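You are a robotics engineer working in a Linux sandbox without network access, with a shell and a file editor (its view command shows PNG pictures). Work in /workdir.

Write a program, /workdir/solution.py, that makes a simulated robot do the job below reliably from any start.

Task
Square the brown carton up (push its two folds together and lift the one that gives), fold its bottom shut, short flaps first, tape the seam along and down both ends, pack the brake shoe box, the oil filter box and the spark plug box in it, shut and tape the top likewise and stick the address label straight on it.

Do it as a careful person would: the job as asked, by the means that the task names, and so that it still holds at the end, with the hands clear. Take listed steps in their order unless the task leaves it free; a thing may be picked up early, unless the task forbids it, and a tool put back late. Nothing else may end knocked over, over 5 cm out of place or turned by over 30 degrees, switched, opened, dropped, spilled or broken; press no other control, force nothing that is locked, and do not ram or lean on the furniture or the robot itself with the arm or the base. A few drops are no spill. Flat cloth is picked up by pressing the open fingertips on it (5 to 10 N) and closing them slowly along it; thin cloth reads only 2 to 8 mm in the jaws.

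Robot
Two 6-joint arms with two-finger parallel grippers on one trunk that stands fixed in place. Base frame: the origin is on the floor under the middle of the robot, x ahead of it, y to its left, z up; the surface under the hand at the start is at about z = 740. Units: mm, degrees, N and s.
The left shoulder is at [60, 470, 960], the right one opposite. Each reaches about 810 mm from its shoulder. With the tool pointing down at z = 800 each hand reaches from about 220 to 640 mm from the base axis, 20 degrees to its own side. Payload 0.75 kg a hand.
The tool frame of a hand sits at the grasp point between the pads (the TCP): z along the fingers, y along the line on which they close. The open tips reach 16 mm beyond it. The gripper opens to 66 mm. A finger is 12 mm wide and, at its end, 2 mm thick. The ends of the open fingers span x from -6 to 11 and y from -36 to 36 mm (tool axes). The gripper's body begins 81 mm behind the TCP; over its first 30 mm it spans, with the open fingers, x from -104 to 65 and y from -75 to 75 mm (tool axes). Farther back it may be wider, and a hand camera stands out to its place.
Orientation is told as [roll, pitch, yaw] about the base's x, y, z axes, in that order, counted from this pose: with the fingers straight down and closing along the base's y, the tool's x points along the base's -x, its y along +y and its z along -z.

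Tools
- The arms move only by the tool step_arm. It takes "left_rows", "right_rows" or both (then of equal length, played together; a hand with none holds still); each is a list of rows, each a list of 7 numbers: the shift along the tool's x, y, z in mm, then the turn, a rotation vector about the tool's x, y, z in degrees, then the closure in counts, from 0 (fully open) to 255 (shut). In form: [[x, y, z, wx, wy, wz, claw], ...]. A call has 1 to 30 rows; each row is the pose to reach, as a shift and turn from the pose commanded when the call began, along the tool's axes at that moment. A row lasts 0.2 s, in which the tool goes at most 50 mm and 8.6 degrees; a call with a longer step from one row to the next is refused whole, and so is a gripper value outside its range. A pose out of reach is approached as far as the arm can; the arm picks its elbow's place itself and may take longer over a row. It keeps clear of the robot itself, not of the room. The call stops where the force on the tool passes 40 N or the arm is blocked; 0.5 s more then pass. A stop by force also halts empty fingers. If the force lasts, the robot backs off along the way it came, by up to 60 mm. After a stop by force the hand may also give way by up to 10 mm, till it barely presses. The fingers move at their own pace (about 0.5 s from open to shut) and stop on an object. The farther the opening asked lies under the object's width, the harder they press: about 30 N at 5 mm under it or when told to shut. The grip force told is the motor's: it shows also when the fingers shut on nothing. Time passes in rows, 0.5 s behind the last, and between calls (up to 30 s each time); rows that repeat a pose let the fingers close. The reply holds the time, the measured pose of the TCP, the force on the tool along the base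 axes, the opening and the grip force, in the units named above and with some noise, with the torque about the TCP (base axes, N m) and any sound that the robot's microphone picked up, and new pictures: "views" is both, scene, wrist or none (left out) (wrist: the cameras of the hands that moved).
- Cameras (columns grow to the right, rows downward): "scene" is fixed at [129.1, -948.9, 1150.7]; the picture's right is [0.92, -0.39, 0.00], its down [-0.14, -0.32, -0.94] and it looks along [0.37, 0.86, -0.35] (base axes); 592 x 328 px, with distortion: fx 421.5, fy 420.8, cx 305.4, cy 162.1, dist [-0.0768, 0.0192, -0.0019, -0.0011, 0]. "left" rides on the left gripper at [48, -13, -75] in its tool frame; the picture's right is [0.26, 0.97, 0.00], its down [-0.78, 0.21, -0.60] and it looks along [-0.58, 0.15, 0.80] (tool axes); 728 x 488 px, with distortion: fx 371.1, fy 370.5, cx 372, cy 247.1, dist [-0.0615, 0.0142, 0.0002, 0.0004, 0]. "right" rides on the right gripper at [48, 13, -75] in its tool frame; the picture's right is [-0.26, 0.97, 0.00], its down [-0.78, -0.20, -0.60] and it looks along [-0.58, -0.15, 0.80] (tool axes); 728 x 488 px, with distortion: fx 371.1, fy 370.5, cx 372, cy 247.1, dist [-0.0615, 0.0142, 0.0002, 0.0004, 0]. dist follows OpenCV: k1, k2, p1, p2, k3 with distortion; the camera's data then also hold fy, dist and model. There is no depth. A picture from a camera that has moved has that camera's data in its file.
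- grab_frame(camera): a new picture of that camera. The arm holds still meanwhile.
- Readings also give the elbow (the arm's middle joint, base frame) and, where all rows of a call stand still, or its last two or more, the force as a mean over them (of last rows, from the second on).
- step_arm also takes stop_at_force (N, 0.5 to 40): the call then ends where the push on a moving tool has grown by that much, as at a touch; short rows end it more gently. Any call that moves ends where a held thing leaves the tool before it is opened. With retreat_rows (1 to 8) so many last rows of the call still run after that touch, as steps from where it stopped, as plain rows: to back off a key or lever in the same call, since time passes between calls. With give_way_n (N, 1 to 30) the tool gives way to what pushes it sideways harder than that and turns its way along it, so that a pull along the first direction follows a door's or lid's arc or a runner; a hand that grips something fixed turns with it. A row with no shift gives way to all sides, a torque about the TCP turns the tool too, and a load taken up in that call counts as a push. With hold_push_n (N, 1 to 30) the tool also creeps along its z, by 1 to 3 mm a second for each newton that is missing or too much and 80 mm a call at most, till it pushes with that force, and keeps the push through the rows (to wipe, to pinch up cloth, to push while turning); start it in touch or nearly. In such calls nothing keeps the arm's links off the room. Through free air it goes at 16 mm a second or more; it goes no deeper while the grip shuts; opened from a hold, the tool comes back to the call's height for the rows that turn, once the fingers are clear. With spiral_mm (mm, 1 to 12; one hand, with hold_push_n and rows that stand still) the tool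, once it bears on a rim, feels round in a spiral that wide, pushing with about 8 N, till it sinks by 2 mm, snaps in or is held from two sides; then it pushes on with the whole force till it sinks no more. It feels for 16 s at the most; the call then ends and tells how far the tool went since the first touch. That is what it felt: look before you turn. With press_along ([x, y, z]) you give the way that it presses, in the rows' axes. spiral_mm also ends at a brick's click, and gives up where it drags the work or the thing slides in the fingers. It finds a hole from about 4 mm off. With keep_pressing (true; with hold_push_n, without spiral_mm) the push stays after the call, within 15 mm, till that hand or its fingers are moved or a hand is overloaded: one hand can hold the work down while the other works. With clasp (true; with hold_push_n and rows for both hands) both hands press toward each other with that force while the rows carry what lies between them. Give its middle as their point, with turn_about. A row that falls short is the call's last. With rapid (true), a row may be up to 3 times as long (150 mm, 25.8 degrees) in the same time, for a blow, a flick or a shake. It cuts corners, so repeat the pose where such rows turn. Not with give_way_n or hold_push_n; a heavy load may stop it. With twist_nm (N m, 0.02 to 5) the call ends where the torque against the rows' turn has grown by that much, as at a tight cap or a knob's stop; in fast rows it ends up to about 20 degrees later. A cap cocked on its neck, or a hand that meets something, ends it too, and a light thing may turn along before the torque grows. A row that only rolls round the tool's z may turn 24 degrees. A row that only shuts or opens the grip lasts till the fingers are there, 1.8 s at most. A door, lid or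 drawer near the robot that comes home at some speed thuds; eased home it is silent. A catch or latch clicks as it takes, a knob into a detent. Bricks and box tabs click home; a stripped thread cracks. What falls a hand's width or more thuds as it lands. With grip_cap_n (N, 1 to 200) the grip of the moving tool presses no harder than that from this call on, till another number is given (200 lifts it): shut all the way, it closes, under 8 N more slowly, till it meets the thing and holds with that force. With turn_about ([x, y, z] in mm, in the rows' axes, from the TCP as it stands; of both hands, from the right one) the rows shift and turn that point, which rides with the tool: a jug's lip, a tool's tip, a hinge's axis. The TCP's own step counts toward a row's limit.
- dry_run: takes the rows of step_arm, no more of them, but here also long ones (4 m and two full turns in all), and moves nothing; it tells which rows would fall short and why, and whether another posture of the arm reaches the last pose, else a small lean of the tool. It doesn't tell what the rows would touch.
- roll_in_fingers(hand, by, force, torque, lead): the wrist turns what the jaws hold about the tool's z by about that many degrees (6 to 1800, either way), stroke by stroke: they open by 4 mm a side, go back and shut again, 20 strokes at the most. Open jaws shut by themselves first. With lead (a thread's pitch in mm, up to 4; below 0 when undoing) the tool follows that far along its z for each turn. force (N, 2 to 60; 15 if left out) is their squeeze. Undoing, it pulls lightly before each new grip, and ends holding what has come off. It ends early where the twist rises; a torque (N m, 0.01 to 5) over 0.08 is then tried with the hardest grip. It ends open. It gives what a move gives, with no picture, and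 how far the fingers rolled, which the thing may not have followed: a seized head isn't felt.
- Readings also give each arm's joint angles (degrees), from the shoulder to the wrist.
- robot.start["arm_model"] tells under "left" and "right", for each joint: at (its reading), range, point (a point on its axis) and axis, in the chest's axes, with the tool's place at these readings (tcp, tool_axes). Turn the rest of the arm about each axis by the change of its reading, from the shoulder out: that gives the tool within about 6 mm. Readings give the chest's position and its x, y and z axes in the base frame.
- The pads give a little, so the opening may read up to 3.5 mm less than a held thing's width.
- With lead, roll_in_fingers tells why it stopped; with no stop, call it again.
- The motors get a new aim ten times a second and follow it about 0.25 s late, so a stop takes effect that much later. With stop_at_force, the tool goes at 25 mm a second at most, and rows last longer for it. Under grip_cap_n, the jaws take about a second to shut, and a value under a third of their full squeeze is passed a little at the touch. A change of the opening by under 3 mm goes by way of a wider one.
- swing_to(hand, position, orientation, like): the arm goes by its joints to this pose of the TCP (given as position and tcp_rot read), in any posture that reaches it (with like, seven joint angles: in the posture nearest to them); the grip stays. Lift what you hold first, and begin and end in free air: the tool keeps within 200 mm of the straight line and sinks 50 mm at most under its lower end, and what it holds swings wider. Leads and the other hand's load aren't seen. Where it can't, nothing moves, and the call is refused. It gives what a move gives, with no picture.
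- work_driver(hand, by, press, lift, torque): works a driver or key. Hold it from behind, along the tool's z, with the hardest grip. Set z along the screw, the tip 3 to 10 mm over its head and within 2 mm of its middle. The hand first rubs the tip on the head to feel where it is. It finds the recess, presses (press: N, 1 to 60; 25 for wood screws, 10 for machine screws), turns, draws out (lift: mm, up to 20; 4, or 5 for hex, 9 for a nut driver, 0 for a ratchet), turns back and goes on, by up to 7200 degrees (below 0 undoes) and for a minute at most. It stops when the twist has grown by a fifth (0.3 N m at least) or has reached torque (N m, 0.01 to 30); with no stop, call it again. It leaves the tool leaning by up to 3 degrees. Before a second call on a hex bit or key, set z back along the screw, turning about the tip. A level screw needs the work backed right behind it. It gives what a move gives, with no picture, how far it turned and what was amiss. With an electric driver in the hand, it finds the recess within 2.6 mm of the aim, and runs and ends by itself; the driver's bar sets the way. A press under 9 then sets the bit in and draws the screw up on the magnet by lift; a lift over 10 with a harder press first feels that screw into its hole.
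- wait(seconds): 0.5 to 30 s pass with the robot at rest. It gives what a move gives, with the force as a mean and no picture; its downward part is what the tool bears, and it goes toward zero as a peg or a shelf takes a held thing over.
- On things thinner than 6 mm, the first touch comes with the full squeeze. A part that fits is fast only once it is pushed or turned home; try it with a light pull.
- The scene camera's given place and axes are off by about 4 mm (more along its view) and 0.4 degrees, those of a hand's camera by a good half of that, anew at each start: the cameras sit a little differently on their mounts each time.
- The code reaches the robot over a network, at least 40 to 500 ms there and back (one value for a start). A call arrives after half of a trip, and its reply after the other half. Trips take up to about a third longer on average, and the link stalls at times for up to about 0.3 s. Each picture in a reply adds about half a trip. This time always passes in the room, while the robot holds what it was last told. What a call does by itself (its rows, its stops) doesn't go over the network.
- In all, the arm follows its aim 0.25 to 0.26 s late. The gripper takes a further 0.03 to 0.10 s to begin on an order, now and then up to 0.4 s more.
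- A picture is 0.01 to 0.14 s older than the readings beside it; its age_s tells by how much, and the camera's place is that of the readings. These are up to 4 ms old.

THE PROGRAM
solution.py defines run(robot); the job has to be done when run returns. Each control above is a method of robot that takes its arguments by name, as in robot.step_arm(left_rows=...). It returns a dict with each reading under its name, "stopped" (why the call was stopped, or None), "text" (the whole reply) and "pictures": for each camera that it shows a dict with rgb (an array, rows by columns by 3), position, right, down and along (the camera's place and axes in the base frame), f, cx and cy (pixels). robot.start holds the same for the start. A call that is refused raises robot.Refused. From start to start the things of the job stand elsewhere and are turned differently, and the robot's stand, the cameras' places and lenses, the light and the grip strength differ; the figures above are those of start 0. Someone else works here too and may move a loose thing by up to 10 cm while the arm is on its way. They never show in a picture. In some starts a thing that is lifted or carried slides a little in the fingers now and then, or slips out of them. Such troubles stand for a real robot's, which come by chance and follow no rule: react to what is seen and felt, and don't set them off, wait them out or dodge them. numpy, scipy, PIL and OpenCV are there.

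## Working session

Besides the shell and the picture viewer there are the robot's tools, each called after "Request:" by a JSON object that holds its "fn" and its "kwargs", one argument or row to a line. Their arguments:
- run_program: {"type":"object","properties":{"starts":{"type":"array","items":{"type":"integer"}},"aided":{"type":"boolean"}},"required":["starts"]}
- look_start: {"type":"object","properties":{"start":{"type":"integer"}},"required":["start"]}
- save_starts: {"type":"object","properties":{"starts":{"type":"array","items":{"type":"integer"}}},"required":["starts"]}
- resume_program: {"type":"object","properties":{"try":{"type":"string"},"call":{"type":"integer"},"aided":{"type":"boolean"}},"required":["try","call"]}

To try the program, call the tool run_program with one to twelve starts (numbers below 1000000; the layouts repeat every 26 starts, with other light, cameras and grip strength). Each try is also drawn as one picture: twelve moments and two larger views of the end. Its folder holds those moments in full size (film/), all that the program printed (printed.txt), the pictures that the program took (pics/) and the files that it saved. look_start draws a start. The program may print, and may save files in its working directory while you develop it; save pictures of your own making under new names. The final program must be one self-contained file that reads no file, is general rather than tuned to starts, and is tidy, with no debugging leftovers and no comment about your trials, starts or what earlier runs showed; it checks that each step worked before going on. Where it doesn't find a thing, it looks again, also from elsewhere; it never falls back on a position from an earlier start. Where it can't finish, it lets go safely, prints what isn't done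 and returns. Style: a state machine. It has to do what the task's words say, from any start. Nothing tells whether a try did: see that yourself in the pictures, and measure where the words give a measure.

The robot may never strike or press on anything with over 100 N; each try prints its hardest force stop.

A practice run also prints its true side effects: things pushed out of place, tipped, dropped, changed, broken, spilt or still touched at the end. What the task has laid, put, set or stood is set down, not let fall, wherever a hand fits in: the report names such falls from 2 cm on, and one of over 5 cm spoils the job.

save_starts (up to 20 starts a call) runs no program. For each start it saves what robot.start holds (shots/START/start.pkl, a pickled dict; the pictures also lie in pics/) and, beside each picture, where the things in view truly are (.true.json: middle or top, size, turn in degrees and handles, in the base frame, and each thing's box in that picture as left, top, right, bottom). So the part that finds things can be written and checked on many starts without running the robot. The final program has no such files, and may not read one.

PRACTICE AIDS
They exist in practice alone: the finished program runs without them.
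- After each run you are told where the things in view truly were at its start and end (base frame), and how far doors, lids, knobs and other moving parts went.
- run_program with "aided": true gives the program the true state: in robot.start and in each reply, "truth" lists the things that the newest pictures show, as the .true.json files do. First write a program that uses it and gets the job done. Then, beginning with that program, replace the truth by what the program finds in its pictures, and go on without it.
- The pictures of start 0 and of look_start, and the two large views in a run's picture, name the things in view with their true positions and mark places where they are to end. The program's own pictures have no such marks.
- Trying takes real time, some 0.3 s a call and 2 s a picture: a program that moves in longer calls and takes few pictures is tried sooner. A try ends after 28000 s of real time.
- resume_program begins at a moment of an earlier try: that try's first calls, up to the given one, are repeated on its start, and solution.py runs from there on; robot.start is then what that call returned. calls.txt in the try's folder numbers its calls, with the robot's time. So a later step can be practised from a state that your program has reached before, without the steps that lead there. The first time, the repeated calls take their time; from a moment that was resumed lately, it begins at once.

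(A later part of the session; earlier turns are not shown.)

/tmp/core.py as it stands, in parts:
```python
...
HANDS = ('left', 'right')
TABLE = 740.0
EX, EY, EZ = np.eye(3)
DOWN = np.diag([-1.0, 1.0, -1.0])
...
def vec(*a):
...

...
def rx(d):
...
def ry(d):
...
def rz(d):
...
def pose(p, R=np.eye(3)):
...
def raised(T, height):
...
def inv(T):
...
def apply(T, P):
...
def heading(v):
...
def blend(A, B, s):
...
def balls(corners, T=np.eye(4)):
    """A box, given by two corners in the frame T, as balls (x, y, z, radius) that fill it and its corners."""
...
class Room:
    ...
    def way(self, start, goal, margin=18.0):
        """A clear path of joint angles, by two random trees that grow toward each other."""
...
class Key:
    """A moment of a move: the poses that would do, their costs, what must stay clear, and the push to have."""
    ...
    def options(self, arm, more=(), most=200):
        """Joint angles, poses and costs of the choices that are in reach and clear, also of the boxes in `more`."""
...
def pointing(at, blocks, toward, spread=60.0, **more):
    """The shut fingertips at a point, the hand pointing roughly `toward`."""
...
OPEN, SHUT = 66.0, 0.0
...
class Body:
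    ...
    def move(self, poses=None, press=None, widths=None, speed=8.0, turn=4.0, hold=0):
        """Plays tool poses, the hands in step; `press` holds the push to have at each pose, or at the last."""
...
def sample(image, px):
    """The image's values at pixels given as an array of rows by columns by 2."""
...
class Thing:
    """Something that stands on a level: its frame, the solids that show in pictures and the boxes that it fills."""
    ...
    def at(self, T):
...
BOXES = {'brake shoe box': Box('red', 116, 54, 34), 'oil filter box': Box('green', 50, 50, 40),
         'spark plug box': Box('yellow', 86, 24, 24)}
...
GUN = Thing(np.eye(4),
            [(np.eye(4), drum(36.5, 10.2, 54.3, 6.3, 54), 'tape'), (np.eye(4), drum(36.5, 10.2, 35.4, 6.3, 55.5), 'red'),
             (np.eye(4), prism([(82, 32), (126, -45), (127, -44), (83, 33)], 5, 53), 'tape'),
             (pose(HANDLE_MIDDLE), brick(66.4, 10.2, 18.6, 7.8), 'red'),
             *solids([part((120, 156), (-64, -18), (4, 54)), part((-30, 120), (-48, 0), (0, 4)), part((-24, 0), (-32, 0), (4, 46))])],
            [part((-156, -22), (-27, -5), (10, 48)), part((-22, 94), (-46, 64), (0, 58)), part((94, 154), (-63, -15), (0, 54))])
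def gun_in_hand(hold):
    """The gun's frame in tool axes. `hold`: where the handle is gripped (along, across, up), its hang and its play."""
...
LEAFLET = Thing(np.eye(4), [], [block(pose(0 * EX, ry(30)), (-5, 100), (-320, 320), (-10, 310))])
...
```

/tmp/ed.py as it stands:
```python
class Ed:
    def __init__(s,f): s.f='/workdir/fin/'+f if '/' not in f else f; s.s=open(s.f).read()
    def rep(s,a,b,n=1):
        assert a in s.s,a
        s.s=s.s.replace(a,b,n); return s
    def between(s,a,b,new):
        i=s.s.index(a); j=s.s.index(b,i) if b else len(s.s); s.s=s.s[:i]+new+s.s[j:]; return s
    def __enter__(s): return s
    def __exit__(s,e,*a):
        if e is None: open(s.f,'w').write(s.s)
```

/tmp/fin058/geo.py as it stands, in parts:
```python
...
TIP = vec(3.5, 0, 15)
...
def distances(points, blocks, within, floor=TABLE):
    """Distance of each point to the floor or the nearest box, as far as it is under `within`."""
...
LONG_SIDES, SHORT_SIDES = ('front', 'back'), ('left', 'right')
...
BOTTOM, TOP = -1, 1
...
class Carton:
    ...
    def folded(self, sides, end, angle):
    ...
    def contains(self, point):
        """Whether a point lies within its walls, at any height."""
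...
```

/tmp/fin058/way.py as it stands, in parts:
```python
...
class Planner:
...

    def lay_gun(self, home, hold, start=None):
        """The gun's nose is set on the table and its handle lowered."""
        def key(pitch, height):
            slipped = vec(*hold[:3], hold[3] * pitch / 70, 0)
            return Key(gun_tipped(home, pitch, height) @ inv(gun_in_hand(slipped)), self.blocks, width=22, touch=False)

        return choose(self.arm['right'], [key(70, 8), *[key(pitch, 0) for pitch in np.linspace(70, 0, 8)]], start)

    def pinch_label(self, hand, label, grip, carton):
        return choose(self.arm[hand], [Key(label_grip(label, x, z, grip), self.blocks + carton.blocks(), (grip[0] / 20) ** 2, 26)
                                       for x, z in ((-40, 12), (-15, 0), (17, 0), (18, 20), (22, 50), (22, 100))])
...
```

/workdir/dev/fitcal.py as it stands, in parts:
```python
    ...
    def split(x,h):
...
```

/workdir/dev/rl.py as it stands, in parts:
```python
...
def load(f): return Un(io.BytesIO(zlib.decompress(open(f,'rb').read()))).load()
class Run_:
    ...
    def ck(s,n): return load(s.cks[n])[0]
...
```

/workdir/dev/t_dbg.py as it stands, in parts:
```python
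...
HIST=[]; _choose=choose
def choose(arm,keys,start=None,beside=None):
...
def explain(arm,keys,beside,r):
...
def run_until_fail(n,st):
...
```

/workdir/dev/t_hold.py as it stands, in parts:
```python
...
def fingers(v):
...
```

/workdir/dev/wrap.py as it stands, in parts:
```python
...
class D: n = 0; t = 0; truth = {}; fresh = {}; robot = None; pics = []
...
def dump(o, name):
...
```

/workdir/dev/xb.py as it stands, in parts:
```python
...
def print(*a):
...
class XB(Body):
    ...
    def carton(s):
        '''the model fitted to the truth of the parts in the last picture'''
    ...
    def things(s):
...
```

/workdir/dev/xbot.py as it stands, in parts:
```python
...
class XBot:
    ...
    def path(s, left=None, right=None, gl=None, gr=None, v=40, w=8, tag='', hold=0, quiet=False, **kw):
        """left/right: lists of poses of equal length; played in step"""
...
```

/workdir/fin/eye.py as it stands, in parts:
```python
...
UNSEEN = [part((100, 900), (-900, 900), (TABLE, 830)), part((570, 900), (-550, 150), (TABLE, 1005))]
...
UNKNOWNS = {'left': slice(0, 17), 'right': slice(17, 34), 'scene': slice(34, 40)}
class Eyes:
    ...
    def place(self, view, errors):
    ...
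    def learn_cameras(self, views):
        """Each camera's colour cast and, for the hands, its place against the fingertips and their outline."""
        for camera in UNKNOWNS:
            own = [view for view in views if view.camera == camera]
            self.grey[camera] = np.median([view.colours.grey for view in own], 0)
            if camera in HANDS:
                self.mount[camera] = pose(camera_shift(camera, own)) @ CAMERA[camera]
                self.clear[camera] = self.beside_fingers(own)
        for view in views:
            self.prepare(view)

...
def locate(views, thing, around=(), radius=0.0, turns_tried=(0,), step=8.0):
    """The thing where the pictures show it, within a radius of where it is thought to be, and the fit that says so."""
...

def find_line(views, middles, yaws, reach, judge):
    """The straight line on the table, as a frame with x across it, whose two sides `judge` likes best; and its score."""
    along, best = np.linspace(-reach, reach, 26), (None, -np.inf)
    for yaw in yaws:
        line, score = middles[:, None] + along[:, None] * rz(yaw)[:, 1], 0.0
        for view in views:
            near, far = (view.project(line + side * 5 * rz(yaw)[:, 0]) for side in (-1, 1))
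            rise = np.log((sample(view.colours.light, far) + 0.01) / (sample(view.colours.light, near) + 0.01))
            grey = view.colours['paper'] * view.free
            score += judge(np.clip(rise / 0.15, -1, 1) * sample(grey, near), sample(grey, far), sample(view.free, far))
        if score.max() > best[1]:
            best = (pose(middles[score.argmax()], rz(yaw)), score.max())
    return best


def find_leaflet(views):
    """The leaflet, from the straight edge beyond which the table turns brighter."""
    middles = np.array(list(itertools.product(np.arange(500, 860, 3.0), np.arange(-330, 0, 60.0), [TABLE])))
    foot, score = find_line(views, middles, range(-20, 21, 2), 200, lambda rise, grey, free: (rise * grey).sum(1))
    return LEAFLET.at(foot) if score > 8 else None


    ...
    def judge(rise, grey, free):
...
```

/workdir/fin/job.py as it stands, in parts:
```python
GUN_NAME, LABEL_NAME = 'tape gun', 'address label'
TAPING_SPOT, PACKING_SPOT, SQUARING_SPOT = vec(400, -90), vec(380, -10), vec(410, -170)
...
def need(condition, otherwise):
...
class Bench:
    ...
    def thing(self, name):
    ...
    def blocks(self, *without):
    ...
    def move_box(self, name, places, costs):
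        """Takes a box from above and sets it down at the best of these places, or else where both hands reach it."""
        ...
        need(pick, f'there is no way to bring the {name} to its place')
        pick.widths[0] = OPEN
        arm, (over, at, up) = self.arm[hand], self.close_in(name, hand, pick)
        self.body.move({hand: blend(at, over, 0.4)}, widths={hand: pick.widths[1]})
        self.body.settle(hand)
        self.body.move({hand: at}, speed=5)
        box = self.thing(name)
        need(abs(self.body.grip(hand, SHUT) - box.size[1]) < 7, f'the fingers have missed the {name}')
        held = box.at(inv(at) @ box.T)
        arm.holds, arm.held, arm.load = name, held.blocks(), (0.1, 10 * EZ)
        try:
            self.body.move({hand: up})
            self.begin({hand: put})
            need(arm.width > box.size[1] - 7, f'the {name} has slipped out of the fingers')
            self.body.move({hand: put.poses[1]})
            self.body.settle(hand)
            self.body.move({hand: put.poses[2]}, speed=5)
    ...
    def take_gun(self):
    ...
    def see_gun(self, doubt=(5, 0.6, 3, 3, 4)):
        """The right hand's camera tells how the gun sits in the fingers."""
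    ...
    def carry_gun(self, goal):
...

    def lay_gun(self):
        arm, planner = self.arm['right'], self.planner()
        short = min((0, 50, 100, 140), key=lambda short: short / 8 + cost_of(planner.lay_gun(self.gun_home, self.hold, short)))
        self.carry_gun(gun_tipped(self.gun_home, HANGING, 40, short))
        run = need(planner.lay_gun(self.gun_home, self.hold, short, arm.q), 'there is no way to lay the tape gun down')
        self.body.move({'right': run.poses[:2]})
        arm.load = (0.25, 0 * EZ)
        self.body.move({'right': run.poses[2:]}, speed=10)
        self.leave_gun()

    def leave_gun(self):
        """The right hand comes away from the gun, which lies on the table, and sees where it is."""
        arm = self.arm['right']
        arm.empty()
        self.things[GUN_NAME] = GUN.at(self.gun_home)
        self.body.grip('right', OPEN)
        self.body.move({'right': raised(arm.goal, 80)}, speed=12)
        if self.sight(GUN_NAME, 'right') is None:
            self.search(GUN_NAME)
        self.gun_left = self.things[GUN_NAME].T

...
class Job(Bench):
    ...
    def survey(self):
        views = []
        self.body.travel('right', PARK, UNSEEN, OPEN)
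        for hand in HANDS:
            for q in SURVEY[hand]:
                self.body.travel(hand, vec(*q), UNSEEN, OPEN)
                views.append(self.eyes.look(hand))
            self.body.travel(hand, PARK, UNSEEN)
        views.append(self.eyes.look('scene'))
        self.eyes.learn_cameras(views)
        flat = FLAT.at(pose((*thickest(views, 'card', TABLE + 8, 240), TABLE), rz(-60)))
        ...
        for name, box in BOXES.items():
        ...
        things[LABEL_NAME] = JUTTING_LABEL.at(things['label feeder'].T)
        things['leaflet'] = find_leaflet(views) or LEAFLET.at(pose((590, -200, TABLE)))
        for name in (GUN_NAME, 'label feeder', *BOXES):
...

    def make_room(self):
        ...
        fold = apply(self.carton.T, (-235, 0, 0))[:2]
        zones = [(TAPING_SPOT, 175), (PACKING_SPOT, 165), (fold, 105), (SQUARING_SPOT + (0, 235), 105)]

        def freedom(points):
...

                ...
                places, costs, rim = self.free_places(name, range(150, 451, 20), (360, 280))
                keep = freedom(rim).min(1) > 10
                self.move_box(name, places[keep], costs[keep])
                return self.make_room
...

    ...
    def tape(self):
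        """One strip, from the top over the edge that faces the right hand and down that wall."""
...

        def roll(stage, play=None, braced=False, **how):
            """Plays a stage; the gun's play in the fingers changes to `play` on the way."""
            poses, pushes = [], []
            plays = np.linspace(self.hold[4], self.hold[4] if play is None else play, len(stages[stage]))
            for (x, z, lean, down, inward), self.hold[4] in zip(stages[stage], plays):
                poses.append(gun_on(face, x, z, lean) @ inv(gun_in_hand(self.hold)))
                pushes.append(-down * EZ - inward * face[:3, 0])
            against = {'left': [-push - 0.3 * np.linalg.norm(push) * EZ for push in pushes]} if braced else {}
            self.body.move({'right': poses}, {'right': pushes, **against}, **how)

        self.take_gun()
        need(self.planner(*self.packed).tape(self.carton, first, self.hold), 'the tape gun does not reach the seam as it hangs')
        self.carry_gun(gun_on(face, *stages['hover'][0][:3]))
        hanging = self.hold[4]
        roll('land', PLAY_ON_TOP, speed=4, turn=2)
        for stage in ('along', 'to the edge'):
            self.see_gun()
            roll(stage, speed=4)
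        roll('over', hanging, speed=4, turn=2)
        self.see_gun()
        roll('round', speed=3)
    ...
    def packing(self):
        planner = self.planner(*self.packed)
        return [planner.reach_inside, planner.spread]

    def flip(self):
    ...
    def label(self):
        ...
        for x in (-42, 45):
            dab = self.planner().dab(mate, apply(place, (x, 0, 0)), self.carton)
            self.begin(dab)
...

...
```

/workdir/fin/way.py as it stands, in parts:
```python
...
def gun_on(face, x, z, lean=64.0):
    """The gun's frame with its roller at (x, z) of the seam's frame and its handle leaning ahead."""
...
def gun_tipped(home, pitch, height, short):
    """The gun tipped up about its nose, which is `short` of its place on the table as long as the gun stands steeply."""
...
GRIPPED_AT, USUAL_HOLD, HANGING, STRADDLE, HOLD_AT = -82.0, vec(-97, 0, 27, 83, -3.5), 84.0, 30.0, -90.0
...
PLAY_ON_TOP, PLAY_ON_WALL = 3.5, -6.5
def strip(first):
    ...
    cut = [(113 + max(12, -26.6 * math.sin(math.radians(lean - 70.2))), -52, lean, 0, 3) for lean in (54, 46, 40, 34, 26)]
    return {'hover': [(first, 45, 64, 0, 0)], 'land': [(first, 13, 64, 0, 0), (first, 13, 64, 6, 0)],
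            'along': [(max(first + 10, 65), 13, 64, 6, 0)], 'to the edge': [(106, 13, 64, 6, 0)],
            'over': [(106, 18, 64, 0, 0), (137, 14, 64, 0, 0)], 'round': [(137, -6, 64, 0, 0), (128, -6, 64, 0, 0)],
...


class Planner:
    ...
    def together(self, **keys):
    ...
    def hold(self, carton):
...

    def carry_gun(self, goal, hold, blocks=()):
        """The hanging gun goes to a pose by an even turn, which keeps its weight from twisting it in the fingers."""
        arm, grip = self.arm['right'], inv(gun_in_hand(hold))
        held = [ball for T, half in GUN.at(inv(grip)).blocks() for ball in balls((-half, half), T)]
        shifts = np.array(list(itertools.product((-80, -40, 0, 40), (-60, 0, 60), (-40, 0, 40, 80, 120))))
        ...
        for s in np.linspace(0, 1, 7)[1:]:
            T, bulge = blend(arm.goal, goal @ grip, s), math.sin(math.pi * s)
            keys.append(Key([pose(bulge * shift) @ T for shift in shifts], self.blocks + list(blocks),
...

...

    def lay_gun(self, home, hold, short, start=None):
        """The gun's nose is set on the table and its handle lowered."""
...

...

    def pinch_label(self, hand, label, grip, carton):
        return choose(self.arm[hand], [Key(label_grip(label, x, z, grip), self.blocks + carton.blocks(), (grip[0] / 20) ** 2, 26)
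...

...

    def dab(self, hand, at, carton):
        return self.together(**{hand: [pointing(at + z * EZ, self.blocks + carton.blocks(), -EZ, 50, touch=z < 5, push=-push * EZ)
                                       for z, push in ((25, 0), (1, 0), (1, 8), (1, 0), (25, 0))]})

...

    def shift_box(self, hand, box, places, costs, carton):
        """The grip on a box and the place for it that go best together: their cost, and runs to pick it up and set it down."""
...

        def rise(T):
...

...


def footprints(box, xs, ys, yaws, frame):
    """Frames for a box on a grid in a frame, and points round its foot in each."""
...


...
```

```bash
cd /workdir/dev; python3 t_dbg.py tape 5 0 19 2>&1 | cut -c1-330; sed -n 95,194p ../fin/geo.py
```

```text
0 Trouble('there is no way for the tape gun') {'label': (555.0, 13.0, -81), 'addre': (555.0, 13.0, -81), 'brake': (370.0, 270.0, 150), 'oil f': (530.0, 290.0, -90), 'spark': (290.0, 190.0, 150)} carton [ 340. -150.] -107.00000000000003
   r 6 1/1 1/1 1/1 1/1 1/1 1/1 1/1 1/1 1/1 1/1 1/1
   r 5 1/1 1/1 1/1 1/1 1/1 1/1 1/1 1/1 1/1 1/1 1/1
   r 6 1/1 1/1 1/1 1/1 1/1 1/1 1/1 1/1 1/1 1/1 1/1
   r 6 1/1 1/1 1/1 1/1 1/1 1/1 1/1 1/1 1/1 1/1 1/1
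   r None 46/46 39/39 38/38 41/41 48/48 0/0[-13.  53.  11.   4. 121. -46.]@[ 576. -577. 1028.]
19 Trouble('there is no way for the tape gun') {'label': (520.0, 203.0, -84), 'brake': (407.0, 338.0, 92), 'oil f': (273.0, 346.0, 53), 'addre': (520.0, 203.0, -84), 'leafl': (710.0, -150.0, 0), 'spark': (290.0, 210.0, 30)} carton [400. -90.] -107.0
   r 8 1/1 1/1 1/1 1/1 1/1 1/1 1/1 1/1 1/1 1/1 1/1
   r 5 1/1 1/1 1/1 1/1 1/1 1/1 1/1 1/1 1/1 1/1 1/1
   r 5 1/1 1/1 1/1 1/1 1/1 1/1 1/1 1/1 1/1 1/1 1/1
   r 5 1/1 1/1 1/1 1/1 1/1 1/1 1/1 1/1 1/1 1/1 1/1
   r None 60/60 50/50 45/42 47/43 50/50 0/0[  7.  46.  25.   7. 111.  -8.]@[ 585. -384. 1028.]

    def blocks(self, *without):
        """Its walls and flaps, leaving out the flaps named."""
        boxes = []
        for side in SIDES:
            half = LONG / 2 if side in LONG_SIDES else WIDE / 2
            boxes.append((self.wall(side), vec(half, TALL / 2, 1.5)))
            boxes += [(self.flap(side, end) @ pose(FLAP / 2 * EY), vec(half - 3, FLAP / 2, 1.5))
                      for end in (BOTTOM, TOP) if (side, end) not in without]
        return boxes

    def folded(self, sides, end, angle):
        return self.but(flaps={(side, end): angle for side in sides})

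    def facing(self, hand, sides=SIDES):
        """The one of these walls that looks most toward the hand's side."""
        return max(sides, key=lambda side: self.wall(side)[1, 2] * SHOULDER[hand][1, 3])

    def lowest(self):
        return min(T[2, 3] - np.abs(T[2, :3]) @ half for T, half in self.blocks())

    def contains(self, point):
        """Whether a point lies within its walls, at any height."""
        x, _, z = apply(inv(self.T), point)
        return self.shear > 60 and abs(self.T[2, 1]) > 0.9 and abs(x) < LONG / 2 and abs(z) < WIDE / 2

    def gap(self, blocks, within=60.0):
        """How far it is from these boxes and the robot's stand."""
        grid = np.array(list(itertools.product(np.linspace(-1, 1, 6), (-1, 0, 1), [0])))
        points = np.array([apply(T, grid * half) for T, half in self.blocks()])
        return distances(points, [*blocks, ROBOT_STAND], within, -np.inf).min()

    def over_table(self, gap=0.0):
        return self.but(T=pose((TABLE + gap - self.lowest()) * EZ) @ self.T)

    def moved(self, x, y, yaw):
        """The carton with its middle at (x, y) and its long walls heading `yaw`."""
        return self.but(T=pose((x, y, self.T[2, 3]), rz(yaw - self.yaw) @ self.T[:3, :3]))

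    @property
    def yaw(self):
        return heading(self.T[:3, 0])


class Room:
    """What one arm has to keep clear of."""

    def __init__(self, arm, blocks, width, held=()):
        self.arm, self.blocks = arm, list(blocks) + [ROBOT_STAND]
        self.balls = np.array([*hand_balls(width, 0), *held])

    def gap(self, q):
        T, P, _ = chain(self.arm.shoulder, q)
        points = np.vstack([apply(T, self.balls[:, :3]), P[2] + np.linspace(0, 1, 9)[:, None] * (P[3] - P[2])])
        return (distances(points, self.blocks, 70) - np.append(self.balls[:, 3], [38] * 9)).min()

    def way(self, start, goal, margin=18.0):
        """A clear path of joint angles, by two random trees that grow toward each other."""
        scale = vec(8, 8, 6, 3, 3.5, 1.5)
        ends = [(q, self.gap(q) - 2) for q in (start, goal)]

        def free(a, b):
            n = int(np.linalg.norm((b - a) * scale) / 14) + 1
            for k in np.argsort(np.arange(1, n + 1) * 0.618 % 1) + 1:
                q = a + (b - a) * k / n
                need = min([margin] + [gap + 0.12 * np.linalg.norm((q - end) * scale) for end, gap in ends])
                if slack(q - self.arm.offset) < 0.6 or self.gap(q) < need:
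                    return False
            return True

        def tidy(path):
            for _ in range(25):
                if len(path) > 2:
                    i, j = sorted(rng.choice(len(path), 2, replace=False))
                    if j > i + 1 and free(path[i], path[j]):
                        path = path[:i + 1] + path[j:]
            return path

        rng = np.random.default_rng(0)
        if free(start, goal):
            return [goal]
        trees = [[(start, None)], [(goal, None)]]
        for k in range(900):
            grown, other = trees[k % 2], trees[1 - k % 2]
            mix = start + rng.uniform(-0.1, 1.1) * (goal - start)
            aimed = mix + vec(0, -12, 0, 0, 0, 0) + rng.normal(0, 1, 6) * vec(12, 14, 16, 15, 15, 15) * (0.5 + k / 200)
            node = min(grown, key=lambda n: np.linalg.norm((n[0] - aimed) * scale))
            q = node[0] + (aimed - node[0]) * min(1, 110 / np.linalg.norm((aimed - node[0]) * scale))
            if not free(node[0], q):
                continue
            grown.append((q, node))
            near = min(other, key=lambda n: np.linalg.norm((n[0] - q) * scale))
            if free(q, near[0]):
                halves = [[], []]
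                for half, n in zip(halves, (grown[-1], near)):
                    while n is not None:
                        half.append(n[0])
                        n = n[1]
                return tidy(halves[k % 2][::-1] + halves[1 - k % 2])[1:]
        return None
```

```bash
cd /workdir/dev; cat > t_tmp.py <<'E'
from ed import Ed
with Ed('way.py') as e:
    e.rep('''    def carry_gun(self, goal, hold, blocks=()):
        """The hanging gun goes to a pose by an even turn, which keeps its weight from twisting it in the fingers."""
        arm, grip = self.arm['right'], inv(gun_in_hand(hold))
        held = [ball for T, half in GUN.at(inv(grip)).blocks() for ball in balls((-half, half), T)]''',
'''    def carry_gun(self, goal, hold, blocks=()):
        """The hand goes to a pose by an even turn, which keeps the hanging gun's weight from twisting it in the fingers."""
        arm = self.arm['right']
        held = [ball for T, half in GUN.at(gun_in_hand(hold)).blocks() for ball in balls((-half, half), T)]''')
    e.rep("blend(arm.goal, goal @ grip, s)","blend(arm.goal, goal, s)")
    e.between("    def lay_gun(self, home, hold, short, start=None):","    def pinch_label",'''    def lay_gun(self, home, hold, start=None):
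        """The gun's nose is set on the table, if need be short of its place, and its handle lowered."""
        def key(short, pitch, height):
            slipped = vec(*hold[:3], min(hold[3], pitch * max(hold[3] / HANGING, 1.17)), 0)
            return Key(gun_tipped(home, pitch, height, short) @ inv(gun_in_hand(slipped)), self.blocks, short / 120, 22, False)

        stages = [(HANGING, height) for height in (40, 10, 0)] + [(pitch, 0) for pitch in np.linspace(70, 0, 8)]
        return min((choose(self.arm['right'], [key(short, *stage) for stage in stages], start) for short in (0, 35, 70, 105, 140)), key=cost_of)

''')
    e.rep("""'land': [(first, 13, 64, 0, 0), (first, 13, 64, 6, 0)],
            'along': [(max(first + 10, 65), 13, 64, 6, 0)], 'to the edge': [(106, 13, 64, 6, 0)],""",
"""'land': [(first, 13, 64, 0, 0), (first, 13, 64, 6, 0)],
            'along': [(x, 13, 64, 8.5, 0) for x in np.linspace(first, 106, 2 + int((106 - first) / 45))[1:]],""")
with Ed('job.py') as e:
    e.between("    def lay_gun(self):","    def leave_gun",'''    def lay_gun(self):
        arm, planner = self.arm['right'], self.planner()
        self.carry_gun(need(planner.lay_gun(self.gun_home, self.hold), 'there is no way to lay the tape gun down').poses[0])
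        run = need(planner.lay_gun(self.gun_home, self.hold, arm.q), 'there is no way to lay the tape gun down')
        self.body.move({'right': run.poses[:2]})
        arm.load = (0.25, 0 * EZ)
        self.body.move({'right': run.poses[2:]}, speed=10)
        self.leave_gun()

''')
    e.between("        def roll(stage, play=None","        roll('over'",'''        def roll(stage, play=None, braced=False, **how):
            """Plays a stage; the gun's play in the fingers changes to `play` on the way."""
            poses, pushes = [], []
            plays = np.linspace(self.hold[4], self.hold[4] if play is None else play, len(stage))
            for (x, z, lean, down, inward), self.hold[4] in zip(stage, plays):
                poses.append(gun_on(face, x, z, lean) @ inv(gun_in_hand(self.hold)))
                pushes.append(-down * EZ - inward * face[:3, 0])
            against = {'left': [-push - 0.3 * np.linalg.norm(push) * EZ for push in pushes]} if braced else {}
            self.body.move({'right': poses}, {'right': pushes, **against}, **how)

        self.take_gun()
        self.carry_gun(need(self.planner(*self.packed).tape(self.carton, first, self.hold), 'the tape gun does not reach the seam')['right'].poses[0])
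        roll(stages['hover'])
        hanging, arm = self.hold[4], self.arm['right']
        roll(stages['land'], PLAY_ON_TOP, speed=4, turn=2)
        for x, z, *rest in stages['along']:
            self.see_gun()
            resting = apply(inv(face) @ arm.actual, arm.point)[2]
            roll([(x, np.clip(resting, z - 8, z + 4), *rest)], speed=4)
''')
    for st in ('over','round','against','down','cut','away'):
        e.rep(f"roll('{st}'",f"roll(stages['{st}']")
E
python3 t_tmp.py; sed -n '/    def tape(self):/,/def check_tape/p' ../fin/job.py | tail -32
cat > t_tmp.py <<'E'
exec(open('/workdir/dev/t_dbg.py').read().split("if __name__=='__main__':\n    for n in map")[0])
for n,st,name in ((13,'make_room','spark plug box'),(15,'make_room','spark plug box'),(18,'make_room','spark plug box'),(2,'pack','oil filter box'),(9,'pack','spark plug box'),(22,'pack','spark plug box')):
    J=run_until_fail(n,st); box=J.thing(name)
    H=[h for h in HIST[-60:]]
    print('   picks ok',sum(1 for h in H if h[3]), 'of',len(H), [explain(*h)[:70] for h in H if h[0].hand=='left'][-14:-8])
    HIST.clear()
E
python3 t_tmp.py | cut -c1-700
```

```text
                poses.append(gun_on(face, x, z, lean) @ inv(gun_in_hand(self.hold)))
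                pushes.append(-down * EZ - inward * face[:3, 0])
            against = {'left': [-push - 0.3 * np.linalg.norm(push) * EZ for push in pushes]} if braced else {}
            self.body.move({'right': poses}, {'right': pushes, **against}, **how)

        self.take_gun()
        self.carry_gun(need(self.planner(*self.packed).tape(self.carton, first, self.hold), 'the tape gun does not reach the seam')['right'].poses[0])
        roll(stages['hover'])
        hanging, arm = self.hold[4], self.arm['right']
        roll(stages['land'], PLAY_ON_TOP, speed=4, turn=2)
        for x, z, *rest in stages['along']:
            self.see_gun()
            resting = apply(inv(face) @ arm.actual, arm.point)[2]
            roll([(x, np.clip(resting, z - 8, z + 4), *rest)], speed=4)
        roll(stages['over'], hanging, speed=4, turn=2)
        self.see_gun()
        roll(stages['round'], speed=3)
        self.lift_off('left')
        brace = self.planner(*self.packed).brace(self.carton)
        self.begin(brace)
        self.body.play(brace, 1, 1, speed=5)
        roll(stages['against'], PLAY_ON_WALL, True, speed=3, turn=2)
        self.see_gun()
        roll(stages['down'], braced=True, speed=3)
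        roll(stages['cut'], braced=True, speed=4, turn=2)
        self.body.move(press=dict.fromkeys(HANDS, NO_PUSH))
        roll(stages['away'], speed=6)
        self.body.play(brace, 0, 0)
        self.lay_gun()
        return self.check_tape

    def check_tape(self):
13 Trouble('there is no way to bring the spark plug box to its place') {'tape ': (436.0, -565.0, -8), 'label': (500.0, 59.0, -94), 'addre': (500.0, 59.0, -94), 'oil f': (288.0, 294.0, 88), 'spark': (385.0, 19.0, 100), 'leafl': (610.0, -224.0, -1), 'brake': (410.0, 270.0, 90)} carton [ 279.7 -243.1] -74.0
   picks ok 0 of 56 ['l None 1/1 1/0[ -54.   54.   60.    0.   66. -154.]@[384.  22. 763.] 1', 'l None 1/1 1/0[-54.  56.  57.   0.  67.  26.]@[386.  16. 763.] 1/1', 'l None 1/1 1/0[ -56.   64.   40.    4.   84. -156.]@[385.  20. 763.] 1', 'l None 1/1 1/0[-53.  49.  71.  -6.  51.  31.]@[385.  18. 763.] 1/1', 'l None 1/1 1/0[ -52.   48.   73.   -6.   50. -149.]@[384.  25. 762.] 1', 'l None 1/1 0/0[-56.  67.  35.   4.  87.  24.]@[386.  13. 762.] 1/1']
15 Trouble('there is no way to bring the spark plug box to its place') {'tape ': (543.0, -509.0, 30), 'label': (637.0, 148.0, -82), 'oil f': (469.0, 243.0, 1), 'spark': (506.0, 20.0, 77), 'addre': (637.0, 148.0, -82), 'leafl': (542.0, -210.0, 8), 'brake': (390.0, 370.0, 0)} carton [ 402.5 -223.8] -82.92245548223094
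   picks ok 0 of 56 ['l None 0/0[ -45.   72.   11.    0.   97. -122.]@[507.  23. 833.] 0/0[ ', 'l None 0/0[-46.  72.  11.   0.  97.  57.]@[506.  16. 833.] 0/0[-46.  7', 'l None 0/0[ -48.   73.   11.    8.  102. -124.]@[507.  21. 833.] 0/0[ ', 'l None 0/0[-43.  72.  11.  -9.  91.  59.]@[506.  19. 833.] 0/0[-43.  7', 'l None 0/0[ -42.   72.   11.   -9.   91. -120.]@[508.  26. 832.] 0/0[ ', 'l None 0/0[-48.  73.  11.   8. 102.  56.]@[505.  14. 832.] 0/0[-48.  7']
18 Trouble('there is no way to bring the spark plug box to its place') {'tape ': (548.0, -420.0, 24), 'label': (637.0, 123.0, -65), 'brake': (402.0, 364.0, 72), 'spark': (482.0, 127.0, 45), 'addre': (637.0, 123.0, -65), 'leafl': (587.0, -150.0, 20), 'oil f': (310.0, 230.0, 60)} carton [ 431.2 -139.7] -71.94248269295278
   picks ok 0 of 56 ['l None 1/1 1/0[-39.  53.  64.   0.  64. -84.]@[484. 130. 763.] 1/1', 'l None 1/1 1/0[-39.  52.  64.   0.  64.  95.]@[480. 125. 763.] 1/1', 'l None 1/1 1/0[-43.  52.  65.  11.  63. -93.]@[483. 128. 763.] 1/1', 'l None 1/1 1/0[-36.  54.  62. -11.  66. 104.]@[481. 127. 763.] 1/1', 'l None 1/1 1/0[-35.  54.  61. -11.  67. -76.]@[486. 131. 762.] 1/1', 'l None 1/1 1/0[-43.  52.  65.  11.  63.  86.]@[478. 123. 762.] 1/1']
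2 Trouble('there is no way to bring the oil filter box to its place') {'label': (471.0, 120.0, -90), 'addre': (471.0, 120.0, -90), 'oil f': (210.0, 121.0, 74), 'leafl': (633.0, -200.0, 0), 'spark': (310.0, 250.0, 90), 'tape ': (364.0, -526.0, 10)} carton [300. -30.] 80.00000000000001
   picks ok 0 of 60 ['l None 1/0[-59.  25. 100. -14.  71. 143.]@[212. 120. 847.] 1/0[-59.  3', 'l None 1/0[-76.  12. 121.  28.  40. -80.]@[208. 122. 847.] 1/0[-76.  2', 'l None 1/0[ -58.   10.  125.  -27.   34. -111.]@[212. 129. 845.] 1/0[-', 'l None 1/0[-73.  28.  96.  11.  74.  28.]@[208. 113. 845.] 1/0[-73.  3', 'l None 1/0[-77.  12. 122.  28.  39.  98.]@[202. 123. 845.] 1/0[-77.  2', 'l None 1/0[-59.  26.  99. -14.  71. -36.]@[218. 119. 845.] 1/0[-59.  3']
9 Trouble('there is no way to bring the spark plug box to its place') {'label': (625.0, 116.0, -90), 'addre': (625.0, 116.0, -90), 'leafl': (791.0, -210.0, 0), 'spark': (410.0, 210.0, 150), 'tape ': (514.0, -530.0, 9)} carton [420.  30.] 80.00000000000004
   picks ok 2 of 56 ['l None 0/0[-37.  26.  99.   0.  55. 173.]@[407. 212. 833.] 0/0[-37.  3', 'l None 1/0[-37.  27.  97.   0.  56.  -7.]@[413. 208. 833.] 1/0[-37.  3', 'l None 0/0[-36.  32.  88.  -1.  70. 174.]@[409. 210. 833.] 0/0[-36.  4', 'l None 1/0[-37.  22. 107.   2.  42.  -8.]@[411. 210. 833.] 1/0[-37.  3', 'l None 1/0[-37.  21. 108.   2.  41. 171.]@[405. 213. 832.] 1/0[-37.  3', 'l None 1/0[-36.  34.  86.  -1.  70.  -6.]@[415. 207. 832.] 1/0[-36.  4']
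22 Trouble('there is no way to bring the spark plug box to its place') {'label': (621.0, 120.0, -90), 'addre': (621.0, 120.0, -90), 'spark': (390.0, 210.0, 0), 'tape ': (514.0, -526.0, 10)} carton [420.  30.] 80.00000000000003
   picks ok 0 of 56 ['l None 1/0[-38.  25. 101.   0.  54. -38.]@[394. 210. 833.] 1/0[-38.  3', 'l None 1/0[-39.  24. 103.   0.  54. 141.]@[386. 210. 833.] 1/0[-39.  3', 'l None 1/0[-41.  21. 109.  10.  44. -48.]@[391. 210. 833.] 1/0[-41.  3', 'l None 1/0[-36.  29.  95.  -6.  65. 148.]@[389. 210. 833.] 1/0[-36.  3', 'l None 1/0[-35.  30.  93.  -6.  66. -32.]@[396. 210. 832.] 1/0[-35.  3', 'l None 1/0[-42.  20. 110.  10.  43. 131.]@[384. 210. 832.] 1/0[-42.  2']
```

```bash
cd /workdir/dev; cat > t_tmp.py <<'E'
from rl import *
seen={}
for d in sorted(glob.glob('/workdir/runs/05[4-9]_*')+glob.glob('/workdir/runs/060_*')):
    n=int(d.split('start')[1]); ck=sorted(glob.glob(d+'/ck*_make_room.pk'))
    if not ck: continue
    try: J=load(ck[0])[0]
    except Exception as e: continue
    T=None
    for f in sorted(glob.glob(d+'/v0[0-3]*.pk')):
        T=load(f)['truth'].get('leaflet') or T
    L=J.things['leaflet'].T
    if T:
        F=pose((*T['centre'][:2],740),rz(T['yaw']))@pose((0,-96,0),rz(90)); D=inv(F)@L
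        seen[n]=f"{os.path.basename(d)} foot {F[:2,3].round()} yaw {heading(F[:3,0]):.0f} size {T.get('size')} err {D[0,3]:.0f} {heading(D[:3,0]):.0f} feeder {J.things['label feeder'].T[:2,3].round()} edges {J.edges[0][0,3]:.0f} {heading(J.edges[0][:3,0]):.0f} {J.edges[1][1,3]:.0f} {heading(J.edges[1][:3,0]):.0f}"
    else: seen[n]=f'{os.path.basename(d)} no truth {L[:2,3]}'
for n in sorted(seen): print(seen[n])
E
python3 t_tmp.py; python3 pv.py 059_start15 4 0.55 9 11 13 15 19 21 23 25 27 29 31
```

```text
060_start0 no truth [ 674. -210.]
059_start1 no truth [ 755. -330.]
059_start3 foot [ 662. -177.] yaw -2 size [420.0, 193.0, 265.0] err 5 0 feeder [529. 200.] edges 200 180 506 90
060_start5 foot [ 567. -141.] yaw 9 size [420.0, 193.0, 265.0] err 0 1 feeder [505. 189.] edges 192 180 498 91
055_start6 no truth [ 791. -150.]
058_start7 foot [ 683. -100.] yaw 0 size [420.0, 193.0, 265.0] err 3 0 feeder [520. 221.] edges 204 180 546 91
059_start8 no truth [ 752. -150.]
058_start9 no truth [ 791. -210.]
060_start10 foot [ 561. -271.] yaw -6 size [420.0, 193.0, 265.0] err 2 0 feeder [549.  79.] edges 192 179 442 90
060_start11 foot [ 733. -100.] yaw 0 size [420.0, 193.0, 265.0] err 7 0 feeder [573. 221.] edges 256 180 546 90
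055_start12 foot [ 655. -201.] yaw -2 size [420.0, 193.0, 265.0] err 4 0 feeder [472. 184.] edges 196 180 498 91
059_start14 foot [ 554. -165.] yaw 7 size [420.0, 193.0, 265.0] err -1 -1 feeder [562. 178.] edges 200 180 494 90
059_start15 foot [743. -79.] yaw -4 size [420.0, 193.0, 265.0] err -192 12 feeder [637. 148.] edges 304 179 446 91
059_start18 no truth [ 587. -150.]
059_start19 foot [ 704. -108.] yaw 0 size [420.0, 193.0, 265.0] err 6 0 feeder [520. 203.] edges 204 179 542 90
059_start23 foot [ 629. -293.] yaw -2 size [420.0, 193.0, 265.0] err 11 0 feeder [518.  52.] edges 248 180 398 90
059_start24 foot [ 669. -152.] yaw 3 size [420.0, 193.0, 265.0] err 5 1 feeder [568.  64.] edges 204 180 398 91
059_start25 foot [ 638. -171.] yaw 0 size [420.0, 193.0, 265.0] err 6 0 feeder [520. 112.] edges 208 180 442 89
[9, 11, 13, 15, 19, 21, 23, 25, 27, 29, 31]
```

View /workdir/view/a.png

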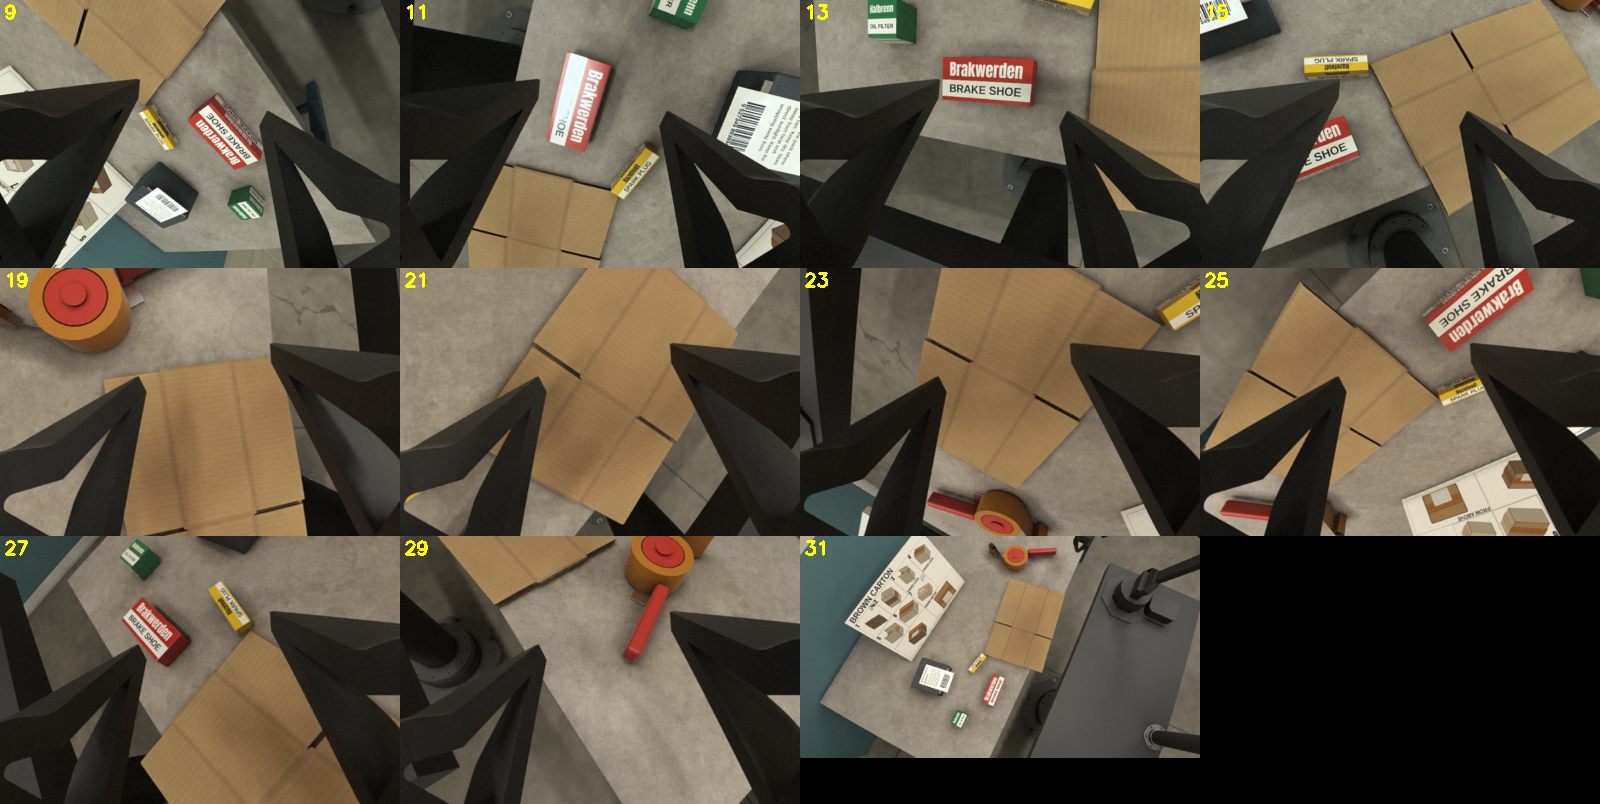

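```bash
cd /workdir/dev; cat > t_tmp.py <<'E'
from ed import Ed
with Ed('eye.py') as e:
    e.rep("def find_line(views, middles, yaws, reach, judge):","def find_line(views, middles, yaws, reach, judge, blocks=()):")
    e.rep("""score += judge(np.clip(rise / 0.15, -1, 1) * sample(grey, near), sample(grey, far), sample(view.free, far))""",
          """score += judge(np.clip(rise / 0.15, -1, 1) * sample(grey, near) * bare, sample(grey, far), sample(view.free, far))""")
    e.rep("""        for view in views:
            near, far""","""        bare = distances(line, blocks, 30, -np.inf) > 20
        for view in views:
            near, far""")
    e.rep("def find_leaflet(views):","def find_leaflet(views, blocks):")
    e.rep("""the straight edge beyond which the table turns brighter.""","""the straight edge beyond which the table turns brighter; unseen, all room where it may be is avoided.""")
    e.rep("(rise * grey).sum(1))\n    return LEAFLET.at(foot) if score > 8 else None","(rise * grey).sum(1), blocks)\n    return LEAFLET.at(foot) if score > 8 else Thing(np.eye(4), [], UNSEEN[1:])")
with Ed('way.py') as e:
    e.between("    def shift_box(self","def footprints",'''    def pick_box(self, hand, box, carton):
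        """The runs that can take a box from above, the upright grips first; each knows the hand's pose on the box as `grip`."""
        blocks, width, spare = self.blocks + carton.blocks(), min(box.size[1] + 16, OPEN), box.size[0] / 2 - 22
        turns_of_box = (0, 180, 90, 270) if box.size[0] == box.size[1] else (0, 180)
        for (roll, along), pitch, yaw in itertools.product(((0, 0), (0, spare), (0, -spare), (12, 0), (-12, 0)), (0, -10, 10, -20, 20, -30, 30), turns_of_box):
            tips = pose(0 * EX, rz(yaw)) @ pose((along, 0, box.size[2] - min(18, box.size[2] - 8) + abs(roll) / 4), DOWN)
            hand_on = pose(0 * EX, ry(pitch)) @ pose(-TIP)
            cost = (pitch / 25) ** 2 + abs(along) / 8 + abs(roll) / 3
            at = box.T @ tips @ pose(0 * EX, rx(roll)) @ hand_on
            run = choose(self.arm[hand], [Key(raised(at, s * carton.rise(box.T)), blocks, cost, width, False) for s in (1, 0, 1)])
            if run:
                run.grip = tips @ hand_on
                yield run

    def shift_box(self, hand, box, places, costs, carton):
        """The grip on a box and the place for it that go best together: their cost, and runs to pick it up and set it down."""
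        arm, blocks, best = self.arm[hand], self.blocks + carton.blocks(), (math.inf, None, None)
        rolls = (0, -6, 6, -12, 12)
        places = np.concatenate([places @ pose(box.size[1] / 2 * abs(math.radians(roll)) * EZ, rx(roll)) for roll in rolls])
        costs = np.concatenate([costs + (roll / 7) ** 2 for roll in rolls])
        for pick in sorted(self.pick_box(hand, box, carton), key=cost_of):
            if pick.cost + min(costs, default=0) > best[0]:
                break
            _, poses, cost = Key(places @ pick.grip, blocks, costs, box.size[1] + 8, False).options(arm)
            for T, spent in zip(poses[:6], cost):
                put = choose(arm, [Key(raised(T, s * carton.rise(T)), blocks, width=box.size[1] + 8, touch=False) for s in (1, 0.5, 0)])
                if put and pick.cost + put.cost + spent < best[0]:
                    best = (pick.cost + put.cost + spent, pick, put)
        return best


''')
    e.rep("def dab(self, hand, at, carton):\n        return self.together(**{hand: [pointing(at + z * EZ, self.blocks + carton.blocks(), -EZ, 50, touch=z < 5, push=-push * EZ)\n                                       for z, push in ((25, 0), (1, 0), (1, 8), (1, 0), (25, 0))]})",
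    '''def dab(self, at, carton):
        """The hand that does it more easily presses on a point."""
        keys = [pointing(at + z * EZ, self.blocks + carton.blocks(), -EZ, 50, touch=z < 5, push=-push * EZ)
                for z, push in ((25, 0), (1, 0), (1, 8), (1, 0), (25, 0))]
        return min((self.together(**{hand: keys}) for hand in HANDS), key=cost_of)''')
with Ed('geo.py') as e:
    e.rep("    def gap(self, blocks, within=60.0):",'''    def rise(self, T):
        """How high a thing at this pose is lifted to be clear."""
        return 130 if self.contains(T[:3, 3]) else 70

    def gap(self, blocks, within=60.0):''')
with Ed('job.py') as e:
    e.rep("things['leaflet'] = find_leaflet(views) or LEAFLET.at(pose((590, -200, TABLE)))","things['leaflet'] = find_leaflet(views, self.blocks() + self.carton.blocks())")
    e.rep("held = box.at(inv(at) @ box.T)","held = box.at(inv(pick.grip))")
    e.rep("dab = self.planner().dab(mate, apply(place, (x, 0, 0)), self.carton)","dab = self.planner().dab(apply(place, (x, 0, 0)), self.carton)")
    e.rep("zones = [(TAPING_SPOT, 175), (PACKING_SPOT, 165),","zones = [(TAPING_SPOT, 175), (PACKING_SPOT, 185),")
    e.rep("""                keep = freedom(rim).min(1) > 10
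                self.move_box(name, places[keep], costs[keep])""","""                free = freedom(rim).min(1)
                self.move_box(name, places[free > 10], (costs + np.maximum(50 - free, 0) / 10)[free > 10])""")
    e.rep("""        planner = self.planner(*self.packed)
        return [planner.reach_inside, planner.spread]
""",'''        """The steps that packing takes: getting at the boxes that are still outside, and into the carton."""
        def fetch(name, carton):
            return next(self.planner(name, *self.packed).pick_box('left', self.thing(name), carton.folded(LONG_SIDES, TOP, -32)), None)

        planner = self.planner(*self.packed)
        return [planner.reach_inside, *[functools.partial(fetch, name) for name in BOXES if name not in self.packed], planner.spread]
''')
E
python3 t_tmp.py
cat > t_tmp2.py <<'E'
from rl import *
for d in sys.argv[1:]:
    R=Run_(d); J=R.ck(min(n for n in R.cks if n>20)); V=[R.view(n) for n in R.ns[:13]]
    for v in V: v.T=J.eyes.place(v,J.eyes.errors[UNKNOWNS[v.camera]])
    old=J.things.pop('leaflet'); L=find_leaflet(V,J.blocks()+J.carton.blocks())
    print(d,old.T[:2,3],'->',L.T[:2,3],round(heading(L.T[:3,0])),[round(locate(V,J.things[n])[1].support,2) for n in J.things if n!=LABEL_NAME])
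    J.things['leaflet']=L
    pickle.dump((J.carton.T,{n:t.T for n,t in J.things.items()},J.edges),open(f'/workdir/dev/truth/seen{d.split("start")[1]}.pkl','wb'))
E
(python3 t_tmp2.py 059_start15 059_start18 059_start1 059_start3 059_start8 059_start14 059_start19 060_start0 060_start5 & python3 t_tmp2.py 059_start23 059_start24 059_start25 060_start10 060_start11 058_start7 058_start9; wait) 2>&1 | tail -20
```

```text
059_start23 [ 641. -270.] -> [ 641. -270.] -2 [0.88, 0.59, 0.89, 0.98, 0.93]
059_start24 [ 677. -210.] -> [ 677. -210.] 4 [0.73, 0.68, 0.89, 0.95, 0.93]
059_start25 [ 644. -210.] -> [ 644. -210.] 0 [0.89, 0.6, 0.94, 0.9, 0.85]
060_start10 [ 563. -270.] -> [ 563. -270.] -6 [0.76, 0.54, 0.94, 0.96, 0.96]
060_start11 [740. -90.] -> [740. -90.] 0 [0.78, 0.54, 0.94, 0.96, 0.77]
058_start7 [686. -90.] -> [686. -90.] 0 [0.73, 0.49, 0.89, 0.93, 0.92]
058_start9 [ 791. -210.] -> [ 791. -210.] 0 [0.82, 0.66, 0.9, 0.94, 0.88]
059_start15 [ 542. -210.] -> [752. -90.] -4 [0.77, 0.72, 0.92, 0.94, 0.9]
059_start18 [ 587. -150.] -> [755. -90.] -2 [0.85, 0.74, 0.88, 0.87, 0.92]
059_start1 [ 755. -330.] -> [ 755. -330.] -10 [0.8, 0.64, 0.93, 0.96, 0.95]
059_start3 [ 668. -150.] -> [ 668. -150.] -2 [0.78, 0.6, 0.89, 0.88, 0.94]
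059_start8 [ 752. -150.] -> [ 752. -150.] 0 [0.83, 0.66, 0.93, 0.99, 0.92]
059_start14 [ 551. -150.] -> [ 551. -150.] 6 [0.82, 0.56, 0.92, 0.94, 0.97]
059_start19 [ 710. -150.] -> [ 710. -150.] 0 [0.8, 0.52, 0.95, 0.92, 0.95]
060_start0 [ 674. -210.] -> [ 674. -210.] 2 [0.79, 0.56, 0.97, 0.97, 0.8]
060_start5 [ 569. -150.] -> [ 569. -150.] 10 [0.88, 0.51, 0.83, 0.92, 0.95]
```

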